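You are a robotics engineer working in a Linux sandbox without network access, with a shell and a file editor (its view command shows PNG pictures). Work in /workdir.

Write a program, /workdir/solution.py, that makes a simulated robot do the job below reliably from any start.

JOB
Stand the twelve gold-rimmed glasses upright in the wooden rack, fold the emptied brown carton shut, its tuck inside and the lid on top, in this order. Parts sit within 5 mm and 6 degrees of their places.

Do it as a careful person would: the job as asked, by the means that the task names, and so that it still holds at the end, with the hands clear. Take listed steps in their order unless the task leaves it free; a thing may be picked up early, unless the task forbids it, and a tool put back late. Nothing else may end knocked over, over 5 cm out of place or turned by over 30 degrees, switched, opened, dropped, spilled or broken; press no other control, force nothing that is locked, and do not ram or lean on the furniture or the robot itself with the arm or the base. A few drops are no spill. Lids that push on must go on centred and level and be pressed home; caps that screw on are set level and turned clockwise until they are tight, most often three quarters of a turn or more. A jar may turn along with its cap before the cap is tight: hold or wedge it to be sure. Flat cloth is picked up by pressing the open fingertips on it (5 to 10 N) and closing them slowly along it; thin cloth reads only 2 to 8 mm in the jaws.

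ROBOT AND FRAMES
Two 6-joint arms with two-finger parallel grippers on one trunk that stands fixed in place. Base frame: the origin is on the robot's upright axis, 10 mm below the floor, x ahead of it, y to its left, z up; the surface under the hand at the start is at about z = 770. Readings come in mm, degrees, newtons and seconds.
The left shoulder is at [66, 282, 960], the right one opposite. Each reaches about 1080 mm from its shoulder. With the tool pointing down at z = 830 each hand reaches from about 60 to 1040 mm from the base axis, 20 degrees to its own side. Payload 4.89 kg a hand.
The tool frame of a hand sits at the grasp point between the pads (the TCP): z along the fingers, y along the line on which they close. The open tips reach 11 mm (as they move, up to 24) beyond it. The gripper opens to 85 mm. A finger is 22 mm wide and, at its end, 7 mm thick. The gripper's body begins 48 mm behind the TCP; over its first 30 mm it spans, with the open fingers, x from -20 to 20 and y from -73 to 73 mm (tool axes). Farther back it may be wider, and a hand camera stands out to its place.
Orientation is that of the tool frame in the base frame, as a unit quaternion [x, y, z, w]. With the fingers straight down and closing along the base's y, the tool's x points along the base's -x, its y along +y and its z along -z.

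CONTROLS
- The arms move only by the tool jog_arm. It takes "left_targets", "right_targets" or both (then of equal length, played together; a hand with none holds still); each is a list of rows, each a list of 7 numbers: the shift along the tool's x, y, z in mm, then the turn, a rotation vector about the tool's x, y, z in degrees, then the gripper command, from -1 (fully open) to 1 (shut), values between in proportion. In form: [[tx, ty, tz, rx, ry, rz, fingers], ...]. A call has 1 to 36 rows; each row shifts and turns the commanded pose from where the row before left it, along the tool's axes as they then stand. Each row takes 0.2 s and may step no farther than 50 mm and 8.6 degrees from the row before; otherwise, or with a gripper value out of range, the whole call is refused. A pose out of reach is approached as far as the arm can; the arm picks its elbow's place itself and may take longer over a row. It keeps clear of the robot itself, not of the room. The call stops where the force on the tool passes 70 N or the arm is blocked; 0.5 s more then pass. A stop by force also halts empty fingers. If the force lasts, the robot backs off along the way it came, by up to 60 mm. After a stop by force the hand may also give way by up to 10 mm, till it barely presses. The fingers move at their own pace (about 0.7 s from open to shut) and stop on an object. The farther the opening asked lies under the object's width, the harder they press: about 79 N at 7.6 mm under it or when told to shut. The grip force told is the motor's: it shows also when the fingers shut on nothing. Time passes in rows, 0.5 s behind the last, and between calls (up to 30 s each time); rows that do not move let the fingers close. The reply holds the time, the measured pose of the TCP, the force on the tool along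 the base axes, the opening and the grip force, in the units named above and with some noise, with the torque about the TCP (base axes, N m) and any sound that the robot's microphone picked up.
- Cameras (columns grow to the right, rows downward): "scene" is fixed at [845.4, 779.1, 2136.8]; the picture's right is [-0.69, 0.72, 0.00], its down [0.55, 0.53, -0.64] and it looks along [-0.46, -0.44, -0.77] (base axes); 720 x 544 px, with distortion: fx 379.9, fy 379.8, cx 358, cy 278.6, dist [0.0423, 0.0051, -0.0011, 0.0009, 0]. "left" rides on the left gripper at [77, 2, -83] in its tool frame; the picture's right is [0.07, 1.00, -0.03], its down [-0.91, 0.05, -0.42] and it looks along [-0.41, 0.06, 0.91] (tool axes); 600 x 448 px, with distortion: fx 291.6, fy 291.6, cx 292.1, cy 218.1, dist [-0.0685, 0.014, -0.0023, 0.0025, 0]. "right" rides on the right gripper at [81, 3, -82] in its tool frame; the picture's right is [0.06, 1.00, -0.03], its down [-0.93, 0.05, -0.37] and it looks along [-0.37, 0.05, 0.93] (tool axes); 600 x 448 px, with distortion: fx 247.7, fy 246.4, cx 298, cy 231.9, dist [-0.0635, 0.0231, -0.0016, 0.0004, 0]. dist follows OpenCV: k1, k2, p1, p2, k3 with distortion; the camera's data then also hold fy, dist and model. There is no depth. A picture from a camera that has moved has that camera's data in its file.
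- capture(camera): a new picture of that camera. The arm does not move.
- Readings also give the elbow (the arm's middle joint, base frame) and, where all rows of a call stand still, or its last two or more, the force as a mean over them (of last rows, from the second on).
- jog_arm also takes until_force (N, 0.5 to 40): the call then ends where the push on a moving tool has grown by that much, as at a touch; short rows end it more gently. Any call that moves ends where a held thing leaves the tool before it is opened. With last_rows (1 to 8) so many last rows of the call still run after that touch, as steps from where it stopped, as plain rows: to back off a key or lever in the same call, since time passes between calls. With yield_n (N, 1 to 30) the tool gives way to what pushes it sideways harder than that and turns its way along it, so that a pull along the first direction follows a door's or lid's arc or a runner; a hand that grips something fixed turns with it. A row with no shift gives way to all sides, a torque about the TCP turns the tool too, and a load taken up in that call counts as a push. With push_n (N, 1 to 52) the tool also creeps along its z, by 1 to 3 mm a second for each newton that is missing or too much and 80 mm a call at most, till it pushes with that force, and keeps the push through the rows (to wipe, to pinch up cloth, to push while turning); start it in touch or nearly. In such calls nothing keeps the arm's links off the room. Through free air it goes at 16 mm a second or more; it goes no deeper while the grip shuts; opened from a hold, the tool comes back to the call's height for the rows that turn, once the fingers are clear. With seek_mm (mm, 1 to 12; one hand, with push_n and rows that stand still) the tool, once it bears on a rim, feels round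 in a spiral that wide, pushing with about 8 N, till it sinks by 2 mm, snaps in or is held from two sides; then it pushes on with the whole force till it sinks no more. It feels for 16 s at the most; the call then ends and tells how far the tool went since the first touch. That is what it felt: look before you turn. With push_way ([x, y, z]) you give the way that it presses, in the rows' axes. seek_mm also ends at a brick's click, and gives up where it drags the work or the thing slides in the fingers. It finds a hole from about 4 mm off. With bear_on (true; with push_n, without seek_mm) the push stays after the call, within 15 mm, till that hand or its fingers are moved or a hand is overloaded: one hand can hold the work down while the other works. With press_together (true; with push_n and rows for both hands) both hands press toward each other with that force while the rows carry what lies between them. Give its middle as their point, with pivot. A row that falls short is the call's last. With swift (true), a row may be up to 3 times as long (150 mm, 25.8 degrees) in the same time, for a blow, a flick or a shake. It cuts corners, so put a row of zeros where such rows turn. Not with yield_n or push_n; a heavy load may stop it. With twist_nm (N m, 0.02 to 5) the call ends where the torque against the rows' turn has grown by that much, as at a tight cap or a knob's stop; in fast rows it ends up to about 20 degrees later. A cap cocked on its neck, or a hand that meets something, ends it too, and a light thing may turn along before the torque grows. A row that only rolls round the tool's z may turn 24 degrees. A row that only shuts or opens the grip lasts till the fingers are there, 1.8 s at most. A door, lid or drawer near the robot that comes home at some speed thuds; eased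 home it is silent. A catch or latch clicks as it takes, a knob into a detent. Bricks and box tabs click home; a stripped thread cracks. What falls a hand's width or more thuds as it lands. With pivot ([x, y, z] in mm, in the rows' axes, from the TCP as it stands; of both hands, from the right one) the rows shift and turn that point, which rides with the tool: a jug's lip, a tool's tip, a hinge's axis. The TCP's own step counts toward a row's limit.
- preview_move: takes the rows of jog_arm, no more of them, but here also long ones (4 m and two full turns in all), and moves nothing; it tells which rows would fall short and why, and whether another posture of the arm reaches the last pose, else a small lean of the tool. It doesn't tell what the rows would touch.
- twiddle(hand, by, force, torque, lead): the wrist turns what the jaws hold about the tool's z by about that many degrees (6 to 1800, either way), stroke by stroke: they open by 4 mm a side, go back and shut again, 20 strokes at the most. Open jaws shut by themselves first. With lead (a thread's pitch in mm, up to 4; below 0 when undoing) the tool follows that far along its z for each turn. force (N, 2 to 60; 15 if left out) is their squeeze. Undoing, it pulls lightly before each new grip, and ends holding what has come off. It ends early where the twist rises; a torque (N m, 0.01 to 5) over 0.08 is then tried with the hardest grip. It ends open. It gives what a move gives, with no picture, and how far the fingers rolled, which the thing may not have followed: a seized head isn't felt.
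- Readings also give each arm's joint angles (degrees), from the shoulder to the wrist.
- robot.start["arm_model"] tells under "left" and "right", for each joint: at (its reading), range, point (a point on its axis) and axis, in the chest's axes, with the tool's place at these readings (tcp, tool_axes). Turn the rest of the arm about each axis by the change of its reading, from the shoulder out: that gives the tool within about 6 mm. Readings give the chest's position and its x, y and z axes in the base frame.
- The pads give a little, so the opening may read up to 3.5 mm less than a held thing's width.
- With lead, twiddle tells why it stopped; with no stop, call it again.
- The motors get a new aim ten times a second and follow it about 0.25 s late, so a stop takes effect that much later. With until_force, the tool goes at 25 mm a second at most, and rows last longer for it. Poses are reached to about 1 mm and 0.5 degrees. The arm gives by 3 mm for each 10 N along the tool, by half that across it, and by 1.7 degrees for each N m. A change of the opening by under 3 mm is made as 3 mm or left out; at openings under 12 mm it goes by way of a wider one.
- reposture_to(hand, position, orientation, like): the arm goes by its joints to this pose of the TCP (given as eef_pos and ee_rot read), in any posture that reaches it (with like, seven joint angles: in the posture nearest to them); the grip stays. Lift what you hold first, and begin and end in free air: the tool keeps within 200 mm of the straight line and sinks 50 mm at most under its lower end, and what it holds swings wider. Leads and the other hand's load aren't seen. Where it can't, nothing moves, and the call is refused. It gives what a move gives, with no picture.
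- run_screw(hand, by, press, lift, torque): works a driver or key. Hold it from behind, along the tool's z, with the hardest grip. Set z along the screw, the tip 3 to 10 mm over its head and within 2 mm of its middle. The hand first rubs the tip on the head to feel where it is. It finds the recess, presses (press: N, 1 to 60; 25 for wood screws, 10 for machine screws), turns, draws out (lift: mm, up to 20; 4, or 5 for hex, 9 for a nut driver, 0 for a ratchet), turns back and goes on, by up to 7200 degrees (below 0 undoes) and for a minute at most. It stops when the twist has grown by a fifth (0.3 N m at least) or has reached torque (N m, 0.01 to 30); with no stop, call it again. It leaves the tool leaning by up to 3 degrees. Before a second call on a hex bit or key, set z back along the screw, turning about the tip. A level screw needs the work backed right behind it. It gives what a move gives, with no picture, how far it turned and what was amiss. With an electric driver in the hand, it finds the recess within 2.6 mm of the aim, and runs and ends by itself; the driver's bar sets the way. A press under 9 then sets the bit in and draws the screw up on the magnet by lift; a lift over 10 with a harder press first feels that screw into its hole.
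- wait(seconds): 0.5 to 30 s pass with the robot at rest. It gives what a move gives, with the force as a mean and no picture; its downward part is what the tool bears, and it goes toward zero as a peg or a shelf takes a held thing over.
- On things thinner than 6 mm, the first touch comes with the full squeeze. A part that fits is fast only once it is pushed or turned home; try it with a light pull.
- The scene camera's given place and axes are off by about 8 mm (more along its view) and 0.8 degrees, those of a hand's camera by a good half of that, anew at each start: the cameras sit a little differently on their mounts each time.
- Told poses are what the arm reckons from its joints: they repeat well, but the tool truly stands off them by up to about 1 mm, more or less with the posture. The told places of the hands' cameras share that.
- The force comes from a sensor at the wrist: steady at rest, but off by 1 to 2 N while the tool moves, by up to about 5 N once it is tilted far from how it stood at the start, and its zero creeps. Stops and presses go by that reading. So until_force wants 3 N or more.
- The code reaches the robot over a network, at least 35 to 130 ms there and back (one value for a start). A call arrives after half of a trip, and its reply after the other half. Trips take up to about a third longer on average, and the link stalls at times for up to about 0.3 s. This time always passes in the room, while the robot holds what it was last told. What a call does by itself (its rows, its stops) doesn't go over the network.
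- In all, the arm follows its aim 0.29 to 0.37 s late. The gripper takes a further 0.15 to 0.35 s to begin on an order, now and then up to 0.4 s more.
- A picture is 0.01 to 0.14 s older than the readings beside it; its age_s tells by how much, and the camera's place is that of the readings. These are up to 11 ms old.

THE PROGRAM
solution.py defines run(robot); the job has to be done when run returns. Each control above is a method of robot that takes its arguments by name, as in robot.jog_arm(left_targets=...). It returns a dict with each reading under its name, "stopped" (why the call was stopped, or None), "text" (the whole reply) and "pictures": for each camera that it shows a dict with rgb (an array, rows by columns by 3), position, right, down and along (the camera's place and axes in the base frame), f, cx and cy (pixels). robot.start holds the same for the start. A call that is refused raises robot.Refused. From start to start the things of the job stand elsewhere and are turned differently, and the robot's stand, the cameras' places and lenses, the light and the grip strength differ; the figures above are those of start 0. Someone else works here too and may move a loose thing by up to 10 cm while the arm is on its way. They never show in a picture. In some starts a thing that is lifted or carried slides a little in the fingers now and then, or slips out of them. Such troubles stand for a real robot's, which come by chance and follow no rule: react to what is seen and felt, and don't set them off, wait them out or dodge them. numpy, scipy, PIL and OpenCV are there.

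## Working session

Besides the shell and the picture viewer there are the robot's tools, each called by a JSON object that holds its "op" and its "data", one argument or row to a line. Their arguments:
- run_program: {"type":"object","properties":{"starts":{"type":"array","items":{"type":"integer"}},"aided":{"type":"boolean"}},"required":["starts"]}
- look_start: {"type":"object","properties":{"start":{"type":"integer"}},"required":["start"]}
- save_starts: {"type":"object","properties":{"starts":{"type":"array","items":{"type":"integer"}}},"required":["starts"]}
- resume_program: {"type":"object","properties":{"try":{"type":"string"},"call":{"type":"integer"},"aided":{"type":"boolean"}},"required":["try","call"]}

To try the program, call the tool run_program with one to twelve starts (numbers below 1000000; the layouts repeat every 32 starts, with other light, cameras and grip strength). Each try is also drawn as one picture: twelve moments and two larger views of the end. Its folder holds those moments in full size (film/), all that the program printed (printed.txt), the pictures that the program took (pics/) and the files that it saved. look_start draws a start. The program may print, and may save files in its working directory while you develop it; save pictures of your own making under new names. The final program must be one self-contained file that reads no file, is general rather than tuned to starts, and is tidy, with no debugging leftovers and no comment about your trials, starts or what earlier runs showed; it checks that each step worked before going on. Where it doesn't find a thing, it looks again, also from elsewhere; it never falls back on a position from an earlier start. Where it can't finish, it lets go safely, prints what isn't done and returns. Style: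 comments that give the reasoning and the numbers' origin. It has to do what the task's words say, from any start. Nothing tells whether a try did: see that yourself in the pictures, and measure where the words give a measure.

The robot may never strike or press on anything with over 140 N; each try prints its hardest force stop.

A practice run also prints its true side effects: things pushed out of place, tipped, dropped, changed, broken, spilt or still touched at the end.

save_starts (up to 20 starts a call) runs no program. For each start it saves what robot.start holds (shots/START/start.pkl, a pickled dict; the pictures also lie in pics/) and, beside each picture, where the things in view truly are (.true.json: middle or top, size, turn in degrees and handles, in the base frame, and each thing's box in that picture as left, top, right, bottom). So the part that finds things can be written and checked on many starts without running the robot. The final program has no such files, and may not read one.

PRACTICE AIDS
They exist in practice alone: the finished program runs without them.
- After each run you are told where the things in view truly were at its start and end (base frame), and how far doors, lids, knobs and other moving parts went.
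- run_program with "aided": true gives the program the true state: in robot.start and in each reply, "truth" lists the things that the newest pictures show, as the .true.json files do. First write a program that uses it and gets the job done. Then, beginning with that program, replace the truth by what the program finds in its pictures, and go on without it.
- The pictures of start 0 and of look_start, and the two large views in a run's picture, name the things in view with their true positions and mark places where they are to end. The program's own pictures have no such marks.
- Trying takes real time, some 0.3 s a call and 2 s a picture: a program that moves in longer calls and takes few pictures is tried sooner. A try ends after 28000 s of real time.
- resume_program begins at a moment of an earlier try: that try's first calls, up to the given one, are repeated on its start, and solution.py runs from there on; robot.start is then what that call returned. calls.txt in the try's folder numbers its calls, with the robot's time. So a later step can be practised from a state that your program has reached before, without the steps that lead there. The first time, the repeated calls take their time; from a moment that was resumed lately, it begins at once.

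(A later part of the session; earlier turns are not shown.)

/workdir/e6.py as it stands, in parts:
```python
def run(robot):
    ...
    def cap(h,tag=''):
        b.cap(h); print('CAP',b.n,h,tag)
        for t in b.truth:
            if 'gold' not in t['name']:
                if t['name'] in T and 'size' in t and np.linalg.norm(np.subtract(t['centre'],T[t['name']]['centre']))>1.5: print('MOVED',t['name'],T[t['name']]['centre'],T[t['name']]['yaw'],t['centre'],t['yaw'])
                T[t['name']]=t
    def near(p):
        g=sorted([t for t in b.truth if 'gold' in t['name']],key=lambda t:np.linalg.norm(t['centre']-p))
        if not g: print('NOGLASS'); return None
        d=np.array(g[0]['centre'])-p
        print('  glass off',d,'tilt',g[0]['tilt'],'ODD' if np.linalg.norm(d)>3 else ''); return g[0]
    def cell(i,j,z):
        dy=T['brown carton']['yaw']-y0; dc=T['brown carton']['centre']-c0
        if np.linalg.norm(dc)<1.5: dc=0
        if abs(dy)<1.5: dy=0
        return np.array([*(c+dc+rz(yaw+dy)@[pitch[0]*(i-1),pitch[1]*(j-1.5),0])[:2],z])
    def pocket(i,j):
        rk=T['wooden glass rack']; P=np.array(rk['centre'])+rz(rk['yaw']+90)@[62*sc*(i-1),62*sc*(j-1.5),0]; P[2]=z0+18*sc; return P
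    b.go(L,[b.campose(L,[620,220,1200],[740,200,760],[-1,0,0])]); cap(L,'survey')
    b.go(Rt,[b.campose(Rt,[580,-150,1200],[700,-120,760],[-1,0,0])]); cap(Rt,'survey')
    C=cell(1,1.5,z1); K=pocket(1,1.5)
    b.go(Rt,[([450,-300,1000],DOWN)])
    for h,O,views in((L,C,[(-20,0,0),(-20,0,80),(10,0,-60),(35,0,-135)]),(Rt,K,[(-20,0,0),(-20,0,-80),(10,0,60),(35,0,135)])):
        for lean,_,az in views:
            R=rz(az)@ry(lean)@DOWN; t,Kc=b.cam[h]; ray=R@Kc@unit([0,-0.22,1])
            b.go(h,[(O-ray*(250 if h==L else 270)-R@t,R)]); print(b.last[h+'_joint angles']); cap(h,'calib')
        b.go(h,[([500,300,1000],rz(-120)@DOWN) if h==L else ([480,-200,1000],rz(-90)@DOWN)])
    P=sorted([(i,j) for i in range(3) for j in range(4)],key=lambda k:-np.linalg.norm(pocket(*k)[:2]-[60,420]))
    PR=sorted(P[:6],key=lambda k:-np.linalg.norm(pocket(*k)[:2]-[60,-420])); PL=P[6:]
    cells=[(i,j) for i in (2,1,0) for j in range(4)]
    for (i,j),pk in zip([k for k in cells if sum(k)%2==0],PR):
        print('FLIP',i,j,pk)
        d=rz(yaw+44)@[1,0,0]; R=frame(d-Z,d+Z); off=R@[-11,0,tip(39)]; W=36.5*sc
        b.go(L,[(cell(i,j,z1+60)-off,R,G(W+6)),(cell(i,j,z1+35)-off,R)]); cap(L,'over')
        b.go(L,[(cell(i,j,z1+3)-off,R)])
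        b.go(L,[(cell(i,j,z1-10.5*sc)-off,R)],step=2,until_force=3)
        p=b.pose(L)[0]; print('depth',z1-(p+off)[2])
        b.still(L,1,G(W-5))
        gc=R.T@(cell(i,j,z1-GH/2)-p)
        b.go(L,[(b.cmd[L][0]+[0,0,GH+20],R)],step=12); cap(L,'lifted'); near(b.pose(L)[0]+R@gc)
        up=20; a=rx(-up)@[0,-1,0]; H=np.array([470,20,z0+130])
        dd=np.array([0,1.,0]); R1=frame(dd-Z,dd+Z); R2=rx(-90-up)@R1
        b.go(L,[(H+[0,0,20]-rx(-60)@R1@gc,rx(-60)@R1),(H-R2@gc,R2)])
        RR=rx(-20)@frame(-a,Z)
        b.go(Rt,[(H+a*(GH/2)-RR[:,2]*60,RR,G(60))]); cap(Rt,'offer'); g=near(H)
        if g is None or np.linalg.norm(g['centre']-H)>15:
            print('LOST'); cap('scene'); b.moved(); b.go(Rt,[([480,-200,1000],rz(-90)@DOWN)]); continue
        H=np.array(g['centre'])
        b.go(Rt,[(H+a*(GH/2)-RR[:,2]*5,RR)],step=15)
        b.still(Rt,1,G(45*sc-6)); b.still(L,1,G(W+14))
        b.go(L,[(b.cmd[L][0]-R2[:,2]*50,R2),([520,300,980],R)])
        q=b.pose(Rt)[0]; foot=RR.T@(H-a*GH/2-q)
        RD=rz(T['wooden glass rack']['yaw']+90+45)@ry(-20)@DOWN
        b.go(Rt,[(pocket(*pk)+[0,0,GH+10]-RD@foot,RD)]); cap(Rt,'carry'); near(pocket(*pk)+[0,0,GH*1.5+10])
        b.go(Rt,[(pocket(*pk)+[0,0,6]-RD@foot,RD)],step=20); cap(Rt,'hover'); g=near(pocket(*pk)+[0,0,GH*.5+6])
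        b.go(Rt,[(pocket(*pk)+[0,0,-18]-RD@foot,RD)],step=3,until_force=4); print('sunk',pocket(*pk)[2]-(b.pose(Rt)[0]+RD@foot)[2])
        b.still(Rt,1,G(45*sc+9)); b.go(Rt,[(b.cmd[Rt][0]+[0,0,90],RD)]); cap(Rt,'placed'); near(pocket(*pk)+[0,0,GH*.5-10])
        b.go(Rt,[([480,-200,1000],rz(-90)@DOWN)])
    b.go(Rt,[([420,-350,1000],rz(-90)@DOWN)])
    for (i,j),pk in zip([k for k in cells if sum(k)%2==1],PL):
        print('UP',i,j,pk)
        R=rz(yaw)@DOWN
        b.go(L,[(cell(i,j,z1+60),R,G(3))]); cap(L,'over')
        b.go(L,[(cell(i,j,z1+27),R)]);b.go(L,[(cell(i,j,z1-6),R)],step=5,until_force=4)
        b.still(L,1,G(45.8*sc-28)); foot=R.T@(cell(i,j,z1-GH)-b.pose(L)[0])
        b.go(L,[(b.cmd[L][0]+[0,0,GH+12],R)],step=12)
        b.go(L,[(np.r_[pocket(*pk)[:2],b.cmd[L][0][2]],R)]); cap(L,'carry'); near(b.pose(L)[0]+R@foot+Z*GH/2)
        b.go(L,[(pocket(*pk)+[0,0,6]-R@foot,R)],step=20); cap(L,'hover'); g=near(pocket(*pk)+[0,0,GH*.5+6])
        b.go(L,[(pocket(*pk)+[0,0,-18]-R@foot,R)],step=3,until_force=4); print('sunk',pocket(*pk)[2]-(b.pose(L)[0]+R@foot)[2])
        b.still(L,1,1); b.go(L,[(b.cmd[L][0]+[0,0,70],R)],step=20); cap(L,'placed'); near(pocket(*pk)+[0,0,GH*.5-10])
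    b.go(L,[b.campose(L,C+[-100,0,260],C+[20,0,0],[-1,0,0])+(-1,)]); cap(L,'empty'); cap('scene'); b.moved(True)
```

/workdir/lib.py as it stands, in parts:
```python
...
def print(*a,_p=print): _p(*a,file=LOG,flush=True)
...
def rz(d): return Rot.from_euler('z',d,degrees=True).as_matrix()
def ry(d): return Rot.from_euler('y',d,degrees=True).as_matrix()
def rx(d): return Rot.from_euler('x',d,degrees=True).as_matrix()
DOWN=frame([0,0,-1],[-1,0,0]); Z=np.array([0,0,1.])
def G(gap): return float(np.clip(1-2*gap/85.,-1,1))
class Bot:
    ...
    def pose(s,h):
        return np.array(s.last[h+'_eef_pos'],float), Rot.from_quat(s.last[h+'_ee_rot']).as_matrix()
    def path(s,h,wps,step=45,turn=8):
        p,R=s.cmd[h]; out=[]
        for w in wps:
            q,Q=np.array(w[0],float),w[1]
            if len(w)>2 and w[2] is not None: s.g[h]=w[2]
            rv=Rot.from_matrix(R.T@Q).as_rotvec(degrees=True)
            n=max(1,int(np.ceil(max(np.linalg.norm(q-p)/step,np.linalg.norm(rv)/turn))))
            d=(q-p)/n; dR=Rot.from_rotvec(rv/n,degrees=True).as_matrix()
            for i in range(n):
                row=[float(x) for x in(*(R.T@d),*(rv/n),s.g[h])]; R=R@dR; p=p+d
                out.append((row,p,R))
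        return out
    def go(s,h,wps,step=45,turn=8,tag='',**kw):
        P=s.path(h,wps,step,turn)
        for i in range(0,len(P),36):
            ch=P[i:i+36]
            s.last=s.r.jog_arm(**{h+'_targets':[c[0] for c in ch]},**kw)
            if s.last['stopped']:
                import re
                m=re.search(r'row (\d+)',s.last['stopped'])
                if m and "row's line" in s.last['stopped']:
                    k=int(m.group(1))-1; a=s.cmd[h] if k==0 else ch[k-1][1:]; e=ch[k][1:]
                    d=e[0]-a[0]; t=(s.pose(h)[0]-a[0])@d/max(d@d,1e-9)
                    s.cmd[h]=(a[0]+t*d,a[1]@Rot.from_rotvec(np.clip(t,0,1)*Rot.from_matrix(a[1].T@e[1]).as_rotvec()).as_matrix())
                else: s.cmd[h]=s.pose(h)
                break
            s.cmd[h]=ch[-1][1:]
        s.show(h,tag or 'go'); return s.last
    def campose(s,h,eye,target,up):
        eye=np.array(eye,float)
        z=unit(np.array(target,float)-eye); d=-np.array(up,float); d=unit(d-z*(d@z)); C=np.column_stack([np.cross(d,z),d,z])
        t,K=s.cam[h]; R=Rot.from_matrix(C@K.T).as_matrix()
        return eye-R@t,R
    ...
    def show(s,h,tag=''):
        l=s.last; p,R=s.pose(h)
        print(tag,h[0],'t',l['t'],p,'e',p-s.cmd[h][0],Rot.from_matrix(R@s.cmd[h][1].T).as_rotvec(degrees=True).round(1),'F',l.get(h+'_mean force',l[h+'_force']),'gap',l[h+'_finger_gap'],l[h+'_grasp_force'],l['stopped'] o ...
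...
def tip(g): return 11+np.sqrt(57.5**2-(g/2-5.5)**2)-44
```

{"op": "run_program", "data": {
  "starts": [19,30,3,22],
  "aided": true
}}

```text
start 19: the program ran to its end; ended at 48 s after 29 calls; force stops 0; side effects: none; picture: runs/012_start19/film.png
truly, at the start (base frame, mm): wooden glass rack middle [770.0, -158.0, 763.0], turned -77.0 degrees; gold-rimmed shot glass middle [903.0, 187.0, 786.0], turned -93.0 degrees; gold-rimmed shot glass middle [901.0, 139.0, 786.0], turned -93.0 degrees; gold-rimmed shot glass middle [898.0, 91.0, 786.0], turned -93.0 degrees; gold-rimmed shot glass middle [895.0, 43.0, 786.0], turned -93.0 degrees; gold-rimmed shot glass middle [854.0, 189.0, 786.0], turned -93.0 degrees; gold-rimmed shot glass middle [851.0, 141.0, 786.0], turned -93.0 degrees; gold-rimmed shot glass middle [849.0, 93.0, 786.0], turned -93.0 degrees; gold-rimmed shot glass middle [846.0, 45.0, 786.0], turned -93.0 degrees; gold-rimmed shot glass middle [804.0, 192.0, 786.0], turned -93.0 degrees; gold-rimmed shot glass middle [802.0, 144.0, 786.0], turned -93.0 degrees; gold-rimmed shot glass middle [799.0, 96.0, 786.0], turned -93.0 degrees; gold-rimmed shot glass middle [797.0, 48.0, 786.0], turned -93.0 degrees; brown carton middle [850.0, 117.0, 785.0], turned -93.0 degrees; kitchen scale tare button middle [732.0, 370.0, 773.0], slid to -0.0 (shut 0.0, open 2.0); kitchen scale middle [821.0, 420.0, 763.0], turned -94.0 degrees
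truly, at the end (base frame, mm): wooden glass rack middle [770.0, -158.0, 763.0], turned -77.0 degrees; gold-rimmed shot glass middle [903.0, 187.0, 786.0], turned -93.0 degrees; gold-rimmed shot glass middle [901.0, 139.0, 786.0], turned -93.0 degrees; gold-rimmed shot glass middle [898.0, 91.0, 786.0], turned -93.0 degrees; gold-rimmed shot glass middle [895.0, 43.0, 786.0], turned -93.0 degrees; gold-rimmed shot glass middle [854.0, 190.0, 786.0], turned -93.0 degrees; gold-rimmed shot glass middle [851.0, 142.0, 786.0], turned -93.0 degrees; gold-rimmed shot glass middle [849.0, 94.0, 786.0], turned -93.0 degrees; gold-rimmed shot glass middle [846.0, 46.0, 786.0], turned -93.0 degrees; gold-rimmed shot glass middle [804.0, 192.0, 786.0], turned -93.0 degrees; gold-rimmed shot glass middle [802.0, 144.0, 786.0], turned -93.0 degrees; gold-rimmed shot glass middle [799.0, 96.0, 786.0], turned -93.0 degrees; gold-rimmed shot glass middle [797.0, 48.0, 786.0], turned -93.0 degrees; brown carton middle [850.0, 118.0, 785.0], turned -93.0 degrees; brown carton lid middle [978.0, 111.0, 862.0], turned to 60.0 degrees (shut 0.0, open 100.0); brown carton back wall middle [947.0, 113.0, 781.0], turned to 40.3 degrees (shut 0.0, open 90.0)
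truly, parts that move: kitchen scale tare button slides from 0 (shut) to 2 (open) mm: -0 at the start, -0 to -0 on the way, -0 at the end; brown carton back wall turns from 0 (shut) to 90 (open) degrees: 40.1 at the start, 40.1 to 40.3 on the way, 40.3 at the end; brown carton lid turns from 0 (shut) to 100 (open) degrees: 60 at the start, 60 to 60 on the way, 60 at the end

start 30: the program ran to its end; ended at 49 s after 29 calls; force stops 0; side effects: none; picture: runs/012_start30/film.png
truly, at the start (base frame, mm): wooden glass rack middle [838.0, -19.0, 761.0], turned -75.0 degrees; gold-rimmed shot glass middle [914.0, 323.0, 784.0], turned -101.0 degrees; gold-rimmed shot glass middle [905.0, 275.0, 784.0], turned -101.0 degrees; gold-rimmed shot glass middle [896.0, 227.0, 784.0], turned -101.0 degrees; gold-rimmed shot glass middle [887.0, 180.0, 784.0], turned -101.0 degrees; gold-rimmed shot glass middle [865.0, 332.0, 784.0], turned -101.0 degrees; gold-rimmed shot glass middle [856.0, 284.0, 784.0], turned -101.0 degrees; gold-rimmed shot glass middle [847.0, 237.0, 784.0], turned -101.0 degrees; gold-rimmed shot glass middle [838.0, 189.0, 784.0], turned -101.0 degrees; gold-rimmed shot glass middle [816.0, 342.0, 784.0], turned -101.0 degrees; gold-rimmed shot glass middle [807.0, 294.0, 784.0], turned -101.0 degrees; gold-rimmed shot glass middle [798.0, 246.0, 784.0], turned -101.0 degrees; gold-rimmed shot glass middle [789.0, 198.0, 784.0], turned -101.0 degrees; brown carton middle [851.0, 261.0, 783.0], turned -101.0 degrees; kitchen scale tare button middle [651.0, 475.0, 772.0], slid to -0.0 (shut 0.0, open 2.0); brown carton slotted tuck middle [672.0, 294.0, 764.0], turned to 40.0 degrees (shut 0.0, open 80.0)
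truly, at the end (base frame, mm): wooden glass rack middle [838.0, -19.0, 761.0], turned -75.0 degrees; gold-rimmed shot glass middle [913.0, 323.0, 784.0], turned -101.0 degrees; gold-rimmed shot glass middle [904.0, 275.0, 784.0], turned -101.0 degrees; gold-rimmed shot glass middle [895.0, 227.0, 784.0], turned -101.0 degrees; gold-rimmed shot glass middle [887.0, 179.0, 784.0], turned -99.0 degrees; gold-rimmed shot glass middle [864.0, 332.0, 784.0], turned -101.0 degrees; gold-rimmed shot glass middle [855.0, 284.0, 784.0], turned -101.0 degrees; gold-rimmed shot glass middle [846.0, 237.0, 784.0], turned -101.0 degrees; gold-rimmed shot glass middle [837.0, 189.0, 784.0], turned -101.0 degrees; gold-rimmed shot glass middle [815.0, 342.0, 784.0], turned -100.0 degrees; gold-rimmed shot glass middle [806.0, 294.0, 784.0], turned -101.0 degrees; gold-rimmed shot glass middle [797.0, 246.0, 784.0], turned -101.0 degrees; gold-rimmed shot glass middle [788.0, 198.0, 784.0], turned -101.0 degrees; brown carton middle [851.0, 261.0, 783.0], turned -100.0 degrees; brown carton lid middle [978.0, 237.0, 862.0], turned to 60.1 degrees (shut 0.0, open 100.0); brown carton back wall middle [947.0, 243.0, 779.0], turned to 40.4 degrees (shut 0.0, open 90.0)
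truly, parts that move: kitchen scale tare button slides from 0 (shut) to 2 (open) mm: -0 at the start, -0 to -0 on the way, -0 at the end; brown carton slotted tuck turns from 0 (shut) to 80 (open) degrees: 40 at the start, 40 to 40 on the way, 40 at the end; brown carton back wall turns from 0 (shut) to 90 (open) degrees: 40.1 at the start, 40.1 to 40.4 on the way, 40.4 at the end; brown carton lid turns from 0 (shut) to 100 (open) degrees: 60 at the start, 60 to 60.1 on the way, 60.1 at the end

start 3: the program ran to its end; ended at 46 s after 29 calls; force stops 0; side effects: none; picture: runs/012_start3/film.png
truly, at the start (base frame, mm): wooden glass rack middle [670.0, -179.0, 762.0], turned -96.0 degrees; gold-rimmed shot glass middle [841.0, 163.0, 789.0], turned -94.0 degrees; gold-rimmed shot glass middle [838.0, 108.0, 789.0], turned -94.0 degrees; gold-rimmed shot glass middle [834.0, 52.0, 789.0], turned -94.0 degrees; gold-rimmed shot glass middle [831.0, -3.0, 789.0], turned -94.0 degrees; gold-rimmed shot glass middle [784.0, 167.0, 789.0], turned -94.0 degrees; gold-rimmed shot glass middle [781.0, 111.0, 789.0], turned -94.0 degrees; gold-rimmed shot glass middle [777.0, 56.0, 789.0], turned -94.0 degrees; gold-rimmed shot glass middle [774.0, 0.0, 789.0], turned -94.0 degrees; gold-rimmed shot glass middle [727.0, 170.0, 789.0], turned -94.0 degrees; gold-rimmed shot glass middle [724.0, 115.0, 789.0], turned -94.0 degrees; gold-rimmed shot glass middle [720.0, 59.0, 789.0], turned -94.0 degrees; gold-rimmed shot glass middle [717.0, 4.0, 789.0], turned -94.0 degrees; brown carton middle [779.0, 84.0, 787.0], turned -94.0 degrees; kitchen scale tare button middle [612.0, 327.0, 771.0], slid to -0.0 (shut 0.0, open 2.0); measuring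 jug middle [890.0, -180.0, 825.0], turned -144.0 degrees
truly, at the end (base frame, mm): wooden glass rack middle [670.0, -179.0, 762.0], turned -96.0 degrees; gold-rimmed shot glass middle [841.0, 164.0, 789.0], turned -94.0 degrees; gold-rimmed shot glass middle [838.0, 109.0, 789.0], turned -94.0 degrees; gold-rimmed shot glass middle [834.0, 53.0, 789.0], turned -94.0 degrees; gold-rimmed shot glass middle [830.0, -2.0, 789.0], turned -93.0 degrees; gold-rimmed shot glass middle [784.0, 168.0, 789.0], turned -94.0 degrees; gold-rimmed shot glass middle [781.0, 112.0, 789.0], turned -94.0 degrees; gold-rimmed shot glass middle [777.0, 57.0, 789.0], turned -94.0 degrees; gold-rimmed shot glass middle [774.0, 1.0, 789.0], turned -94.0 degrees; gold-rimmed shot glass middle [727.0, 171.0, 789.0], turned -94.0 degrees; gold-rimmed shot glass middle [723.0, 116.0, 789.0], turned -94.0 degrees; gold-rimmed shot glass middle [720.0, 60.0, 789.0], turned -94.0 degrees; gold-rimmed shot glass middle [717.0, 5.0, 789.0], turned -94.0 degrees; brown carton middle [779.0, 84.0, 787.0], turned -94.0 degrees; brown carton lid middle [927.0, 75.0, 876.0], turned to 60.1 degrees (shut 0.0, open 100.0); brown carton back wall middle [891.0, 78.0, 782.0], turned to 40.6 degrees (shut 0.0, open 90.0)
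truly, parts that move: kitchen scale tare button slides from 0 (shut) to 2 (open) mm: -0 at the start, -0 to -0 on the way, -0 at the end; brown carton back wall turns from 0 (shut) to 90 (open) degrees: 40.3 at the start, 40.3 to 40.6 on the way, 40.6 at the end; brown carton lid turns from 0 (shut) to 100 (open) degrees: 60 at the start, 60 to 60.1 on the way, 60.1 at the end

start 22: the program ran to its end; ended at 28 s after 15 calls; force stops 0; side effects: none; picture: runs/012_start22/film.png
truly, at the start (base frame, mm): wooden glass rack middle [715.0, -100.0, 763.0], turned -72.0 degrees; gold-rimmed shot glass middle [847.0, 243.0, 786.0], turned -87.0 degrees; gold-rimmed shot glass middle [850.0, 194.0, 786.0], turned -87.0 degrees; gold-rimmed shot glass middle [852.0, 144.0, 786.0], turned -87.0 degrees; gold-rimmed shot glass middle [854.0, 95.0, 786.0], turned -87.0 degrees; gold-rimmed shot glass middle [796.0, 241.0, 786.0], turned -87.0 degrees; gold-rimmed shot glass middle [799.0, 191.0, 786.0], turned -87.0 degrees; gold-rimmed shot glass middle [801.0, 142.0, 786.0], turned -87.0 degrees; gold-rimmed shot glass middle [803.0, 92.0, 786.0], turned -87.0 degrees; gold-rimmed shot glass middle [745.0, 238.0, 786.0], turned -87.0 degrees; gold-rimmed shot glass middle [748.0, 189.0, 786.0], turned -87.0 degrees; gold-rimmed shot glass middle [750.0, 139.0, 786.0], turned -87.0 degrees; gold-rimmed shot glass middle [752.0, 90.0, 786.0], turned -87.0 degrees; brown carton middle [800.0, 167.0, 785.0], turned -87.0 degrees; kitchen scale tare button middle [596.0, 410.0, 773.0], slid to -0.0 (shut 0.0, open 2.0); kitchen scale middle [692.0, 444.0, 763.0], turned -103.0 degrees
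truly, at the end (base frame, mm): wooden glass rack middle [715.0, -100.0, 763.0], turned -72.0 degrees; gold-rimmed shot glass middle [847.0, 244.0, 786.0], turned -87.0 degrees; gold-rimmed shot glass middle [850.0, 194.0, 786.0], turned -87.0 degrees; gold-rimmed shot glass middle [852.0, 145.0, 786.0], turned -87.0 degrees; gold-rimmed shot glass middle [855.0, 93.0, 786.0], turned -87.0 degrees; gold-rimmed shot glass middle [796.0, 241.0, 786.0], turned -87.0 degrees; gold-rimmed shot glass middle [799.0, 192.0, 786.0], turned -87.0 degrees; gold-rimmed shot glass middle [801.0, 142.0, 786.0], turned -87.0 degrees; gold-rimmed shot glass middle [803.0, 92.0, 786.0], turned -87.0 degrees; gold-rimmed shot glass middle [745.0, 239.0, 786.0], turned -87.0 degrees; gold-rimmed shot glass middle [748.0, 189.0, 786.0], turned -87.0 degrees; gold-rimmed shot glass middle [750.0, 140.0, 786.0], turned -87.0 degrees; gold-rimmed shot glass middle [752.0, 90.0, 786.0], turned -87.0 degrees; brown carton middle [800.0, 167.0, 785.0], turned -87.0 degrees; brown carton lid middle [932.0, 173.0, 865.0], turned to 60.1 degrees (shut 0.0, open 100.0); brown carton back wall middle [899.0, 172.0, 781.0], turned to 40.3 degrees (shut 0.0, open 90.0)
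truly, parts that move: kitchen scale tare button slides from 0 (shut) to 2 (open) mm: -0 at the start, -0 to -0 on the way, -0 at the end; brown carton back wall turns from 0 (shut) to 90 (open) degrees: 40.1 at the start, 40.1 to 40.3 on the way, 40.3 at the end; brown carton lid turns from 0 (shut) to 100 (open) degrees: 60 at the start, 60 to 60.1 on the way, 60.1 at the end
```

```bash
cd /workdir; for D in $(ls -d runs/* | tail -4); do echo $D; grep "RES\|reach" $D/log.txt | cut -c1-250| sed 's/RES//; s/d.sc //; s/gap.sc/g/; s/  */ /g' | tr '\n' ';'; echo; done
```

```text
runs/012_start19
 sc 0.937; push 9.2 g 39.6 0.0 [ 0. -2. 8.] ; wig 9.6 g 39.2 0.1 [ 0. -2. 9.] ; grip 9.6 g 38.3 19.3 [2. 0. 8.] ; held -9.4 g 38.3 19.3 [ 0. -0. -1.] ; grip 6.9 g 36.6 18.9 [ 0. -0. -0.] ; held -9.5 g 36.6 18.2 [ 0. -1. -1.] ; grip 6.2 g 36.2 18.0 [-0. -0. -0.] ; held -9.2 g 35.8 18.6 [ 0. 0. -1.] ; grip 4.7 g 35.0 17.6 [ 0. 0. -0.] ; held -9.5 g 35.0 17.6 [ 0. -1. -1.] ;
runs/012_start22
 sc 0.965; push 8.7 g 39.7 0.0 [-1. -1. 12.] ; wig 9.0 g 39.7 0.0 [ 2. -0. 11.] ; grip 9.0 g 38.0 22.8 [-1. -0. 11.] ; held -7.6 g 38.0 22.5 [-0. 1. 0.] ; grip 7.6 g 36.9 21.6 [0. 1. 3.] ; held -7.0 g 31.5 0.0 [-0. 0. 0.] ;
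runs/012_start3
 sc 1.083; push 10.3 g 39.1 0.0 [ 1. -1. 6.] ; wig 10.7 g 38.8 0.0 [ 3. -0. 5.] ; grip 10.6 g 38.4 23.3 [ 2. -0. 6.] ; held -5.7 g 38.4 23.4 [-0. -0. -1.] ; grip 9.6 g 37.8 21.7 [ 0. -1. -0.] ; held -4.9 g 37.8 22.0 [ 0. 0. -1.] ; grip 9.1 g 37.8 16.6 [ 0. 0. -1.] ; held -5.8 g 37.8 16.8 [ 0. 0. -1.] ; grip 8.2 g 37.0 17.1 [ 1. -0. -1.] ; held -5.8 g 37.0 16.4 [ 0. 1. -2.] ;
runs/012_start30
 sc 0.948; push 9.5 g 39.3 0.1 [-0. -2. 9.] ; wig 10.1 g 39.3 0.1 [ 0. -1. 9.] ; grip 9.8 g 38.3 36.1 [ 0. -0. 9.] ; held -7.9 g 38.3 35.5 [ 1. 0. -0.] ; grip 9.0 g 37.6 32.0 [ 1. -0. 0.] ; held -8.3 g 37.6 31.8 [ 0. 1. -1.] ; grip 8.4 g 37.3 27.2 [ 0. -0. -0.] ; held -7.7 g 37.3 26.4 [ 1. -1. -1.] ; grip 7.2 g 36.3 15.6 [-0. 1. -0.] ; held -7.6 g 36.3 15.6 [-0. 0. -0.] ;
```

```bash
cd /workdir; python3 - <<'E'
s=open('lib.py').read()
a=s.index("            rv=Rot.from_matrix(R.T@Q)"); e=s.index("        return out")
s=s[:a]+'''            a,e=split(R),split(Q); p0=p
            n=max(1,int(np.ceil(np.linalg.norm(q-p)/step)))
            while True:
                Rs=[R]+[join(a+(e-a)*(i+1)/n) for i in range(n)]
                rv=[Rot.from_matrix(A.T@B).as_rotvec(degrees=True) for A,B in zip(Rs,Rs[1:])]
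                m=np.linalg.norm(rv,axis=1).max()
                if m<=turn: break
                n=max(n+1,int(n*m/turn))
            if n==1 and abs(e[2]-a[2])>180: raise Exception('wrap')
            d=(q-p)/n
            for i in range(n):
                row=[float(x) for x in(*(R.T@d),*rv[i],s.g[h])]; R=Rs[i+1]; p=p+d
                out.append((row,p,R))
'''+s[e:]
s=s.replace("            s.cmd[h]=ch[-1][1:]\n","            s.cmd[h]=ch[-1][1:]\n            if 'out of reach' in s.last['text']: s.show(h,'REACH'); s.cmd[h]=s.pose(h); break\n")
s+='''def split(R):
    z=R[:,2]; ax=np.cross(-Z,z); n=np.linalg.norm(ax); sw=ax/max(n,1e-9)*np.degrees(np.arctan2(n,-z[2]))
    T=Rot.from_rotvec(-sw,degrees=True).as_matrix()@R@DOWN.T
    return np.array([sw[0],sw[1],np.degrees(np.arctan2(T[1,0],T[0,0]))])
def join(v): return Rot.from_rotvec([v[0],v[1],0],degrees=True).as_matrix()@rz(v[2])@DOWN
def lean(az,th): return rz(az+180)@ry(th)@DOWN
'''
open('lib.py','w').write(s)
s=open('e6.py').read()
a=s.index("    for (i,j),pk in zip([k for k in cells if sum(k)%2==0]"); m=s.index("    b.go(Rt,[([420,-350"); e=s.index("    b.go(L,[b.campose(L,C+[-100")
flip,upr=s[a:m],s[m:e]
i0=flip.index("        d=rz(yaw+44)"); i1=flip.index("        RR=rx(-20)")
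flip=flip[:i0]+'''        R=lean(yaw-44,45); off=R@[-11,0,tip(39)]; W=39*sc; d=rz(yaw-44)@[1,0,0]; n=np.cross(Z,d)
        b.go(L,[(cell(i,j,z1+60)-off,R,G(W+4)),(cell(i,j,z1+35)-off,R)]); cap(L,'over')
        b.go(L,[(cell(i,j,z1+3)-off,R),(cell(i,j,z1-1)-off,R),(cell(i,j,z1-5)-off,R),(cell(i,j,z1-5)-off,R,G(W+.3))])
        p=cell(i,j,z1-11*sc-4)-off
        b.go(L,[(p,R)]+[(p+1.5*v,R) for v in (d,-d,n,-n,0*d)]+[(p,R,G(W-6))],step=3.1)
        p=b.pose(L)[0]; print('depth',round(z1-(p+off)[2],1),round(b.last['left_finger_gap']/sc,1))
        rel=p-cell(i,j,z1); hgt=GH+5 if i==2 else 3
        b.go(L,[(p+[0,0,hgt],R),(p+[0,0,hgt],R),(cell(.5,j,z1+hgt)+rel,R),(cell(.5,j,z1+hgt)+rel,R),(cell(.5,j,z1+1)+rel,R),(cell(.5,j,z1+1)+rel,R,G(W+5))],step=12)
        R=lean(yaw-85,30); off=R@[-11,0,tip(41)]+rz(yaw-85)@[5,0,0]
        b.go(L,[(b.cmd[L][0]+[0,0,15],b.cmd[L][1]),(cell(.5,j,z1+10)-off,R,G(W+14))]); cap(L,'regrip'); near(cell(.5,j,z1-GH/2))
        b.go(L,[(cell(.5,j,z1-22)-off,R),(cell(.5,j,z1-22)-off,R,G(W-5))],step=10)
        gc=R.T@(cell(.5,j,z1-GH/2)-b.pose(L)[0])
        b.go(L,[(b.cmd[L][0]+[0,0,GH+20],R)],step=15); cap(L,'lifted'); near(b.pose(L)[0]+R@gc)
        up=5; a=rx(-up)@[0,-1,0]; H=np.array([440,20,z0+125])
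        R1=lean(90,30); R2=rx(-90-up)@R1
        b.go(L,[(H+[0,0,20]-rx(-60)@R1@gc,rx(-60)@R1),(H-R2@gc,R2)])
'''+flip[i1:]
flip=flip.replace("[k for k in cells if sum(k)%2==0]","[(0,0),(0,2),(1,1),(1,3),(2,2),(2,0)]").replace("([520,300,980],R)","([520,300,980],DOWN)").replace("G(45*sc-6)","G(45*sc-7)")
flip=flip.replace("b.go(Rt,[(pocket(*pk)+[0,0,GH+10]","b.go(Rt,[(H+[0,-50,50],rz(-90)@ry(-20)@DOWN),(pocket(*pk)+[0,0,GH+10]").replace("[480,-200,1000]","[430,-250,1000]")
open('e6.py','w').write(s[:a]+upr+flip+s[e:].replace("C+[20,0,0]","C+[20,0,0]"))
E
sed -i 's/(\[500,300,1000\],rz(-120)@DOWN)/([500,300,1000],DOWN)/' e6.py
cat lib.py e6.py > solution.py
```

```text
(no output)
```

{"op": "run_program", "data": {
  "starts": [0],
  "aided": true
}}

```text
start 0: the program crashed; ended at 162 s after 108 calls; force stops 0; side effects: none; picture: runs/013_start0/film.png
truly, at the start (base frame, mm): wooden glass rack middle [694.0, -105.0, 778.0], turned -74.0 degrees; gold-rimmed shot glass middle [853.0, 236.0, 803.0], turned -93.0 degrees; gold-rimmed shot glass middle [850.0, 185.0, 803.0], turned -93.0 degrees; gold-rimmed shot glass middle [848.0, 134.0, 803.0], turned -93.0 degrees; gold-rimmed shot glass middle [845.0, 82.0, 803.0], turned -93.0 degrees; gold-rimmed shot glass middle [800.0, 239.0, 803.0], turned -93.0 degrees; gold-rimmed shot glass middle [798.0, 188.0, 803.0], turned -93.0 degrees; gold-rimmed shot glass middle [795.0, 136.0, 803.0], turned -93.0 degrees; gold-rimmed shot glass middle [792.0, 85.0, 803.0], turned -93.0 degrees; gold-rimmed shot glass middle [748.0, 242.0, 803.0], turned -93.0 degrees; gold-rimmed shot glass middle [745.0, 190.0, 803.0], turned -93.0 degrees; gold-rimmed shot glass middle [742.0, 139.0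, 803.0], turned -93.0 degrees; gold-rimmed shot glass middle [739.0, 88.0, 803.0], turned -93.0 degrees; brown carton middle [796.0, 162.0, 802.0], turned -93.0 degrees; kitchen scale tare button middle [664.0, 374.0, 789.0], slid to -0.0 (shut 0.0, open 2.0); brown carton slotted tuck middle [604.0, 172.0, 782.0], turned to 40.0 degrees (shut 0.0, open 80.0)
truly, at the end (base frame, mm): wooden glass rack middle [694.0, -105.0, 778.0], turned -74.0 degrees; gold-rimmed shot glass middle [687.0, -76.0, 809.0], turned -94.0 degrees; gold-rimmed shot glass middle [850.0, 185.0, 803.0], turned -93.0 degrees; gold-rimmed shot glass middle [645.0, -153.0, 809.0], turned -94.0 degrees; gold-rimmed shot glass middle [845.0, 82.0, 803.0], turned -93.0 degrees; gold-rimmed shot glass middle [800.0, 239.0, 803.0], turned -93.0 degrees; gold-rimmed shot glass middle [624.0, -93.0, 809.0], turned -93.0 degrees; gold-rimmed shot glass middle [795.0, 136.0, 803.0], turned -93.0 degrees; gold-rimmed shot glass middle [725.0, 1.0, 809.0], turned -94.0 degrees; gold-rimmed shot glass middle [607.0, -33.0, 809.0], turned -93.0 degrees; gold-rimmed shot glass middle [745.0, 190.0, 803.0], turned -93.0 degrees; gold-rimmed shot glass middle [666.0, -16.0, 809.0], turned -92.0 degrees; gold-rimmed shot glass middle [739.0, 88.0, 803.0], turned -93.0 degrees; brown carton middle [796.0, 162.0, 802.0], turned -93.0 degrees; brown carton slotted tuck middle [604.0, 172.0, 781.0], turned to 40.0 degrees (shut 0.0, open 80.0); brown carton top flap middle [623.0, 171.0, 773.0], turned to 87.4 degrees (shut 0.0, open 100.0)
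truly, parts that move: kitchen scale tare button slides from 0 (shut) to 2 (open) mm: -0 at the start, -0 to -0 on the way, -0 at the end; brown carton slotted tuck turns from 0 (shut) to 80 (open) degrees: 40 at the start, 40 to 40 on the way, 40 at the end; brown carton front wall turns from 0 (shut) to 90 (open) degrees: 90 at the start, 90 to 90 on the way, 90 at the end; brown carton lid turns from 0 (shut) to 100 (open) degrees: 60 at the start, 60 to 60 on the way, 60 at the end; brown carton back wall turns from 0 (shut) to 90 (open) degrees: 40.1 at the start, 40.1 to 40.3 on the way, 40.3 at the end; brown carton top flap turns from 0 (shut) to 100 (open) degrees: 87.1 at the start, 87.1 to 87.4 on the way, 87.4 at the end
Traceback (most recent call last):
  File "solution.py", line 144, in run
    R=lean(yaw-44,45); off=R@[-11,0,tip(39)]; W=39*sc; d=rz(yaw-44)@[1,0,0]; n=np.cross(Z,d)
TypeError: 'int' object is not callable
```

```bash
cd /workdir; cat > lg.sh <<'E'
D=$1; grep -v "^go\|^still\|^CAP\|^\[" $D/log.txt | cut -c1-250 | tr '\n' ';' | sed 's/FLIP/\nFLIP/g; s/UP/\nUP/g; s/  */ /g; s/glass off//g; s/\(\.[0-9]\)[0-9]*/\1/g; s/tilt //g'; echo; grep "stopped" $D/log.txt | grep -v "as much as" | cut -c1-200
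E
bash lg.sh $(ls -d runs/* | tail -1)
```

```text
UP 2 1 (0, 1);  [ 0.8 -0.8 0.2 ] 3 ;  [ 1.1 -1.0 0.2] 3 ;sunk 9.4;  [ 2.1 -1.0 0.2] 0 ;
UP 2 3 (1, 2);  [ 1. -1.0 0.8 ] 3 ;  [ 0.5 -0.8 0.2] 3 ;sunk 9.6;  [ 1.5 -0.8 0.2] 0 ;
UP 1 0 (2, 3);  [-0.1 -0.9 0.1 ] 2 ;  [-1.0 -0.7 0.2] 2 ;sunk 9.4;  [-2.0 -0.7 0.2] 0 ;
UP 1 2 (0, 2);  [-1.7 -0.9 0.3 ] 2 ;  [-1.7 -0.7 0.2] 2 ;sunk 9.1;  [-1.7 -0.7 0.2] 0 ;
UP 0 1 (1, 3);  [-0.6 -0.1 0.2 ] 2 ;  [-2.3 -0.5 1.2] 2 ;sunk 9.4;  [-2.3 -0.5 0.2] 0 ;
UP 0 3 (0, 3);  [-1.9 -0.3 0.7 ] 2 ;  [-2.5 0.5 0.2] 2 ;sunk 7.9;  [-1.5 -0.4 0.2] 0 ;
FLIP 0 0 (2, 2);
```

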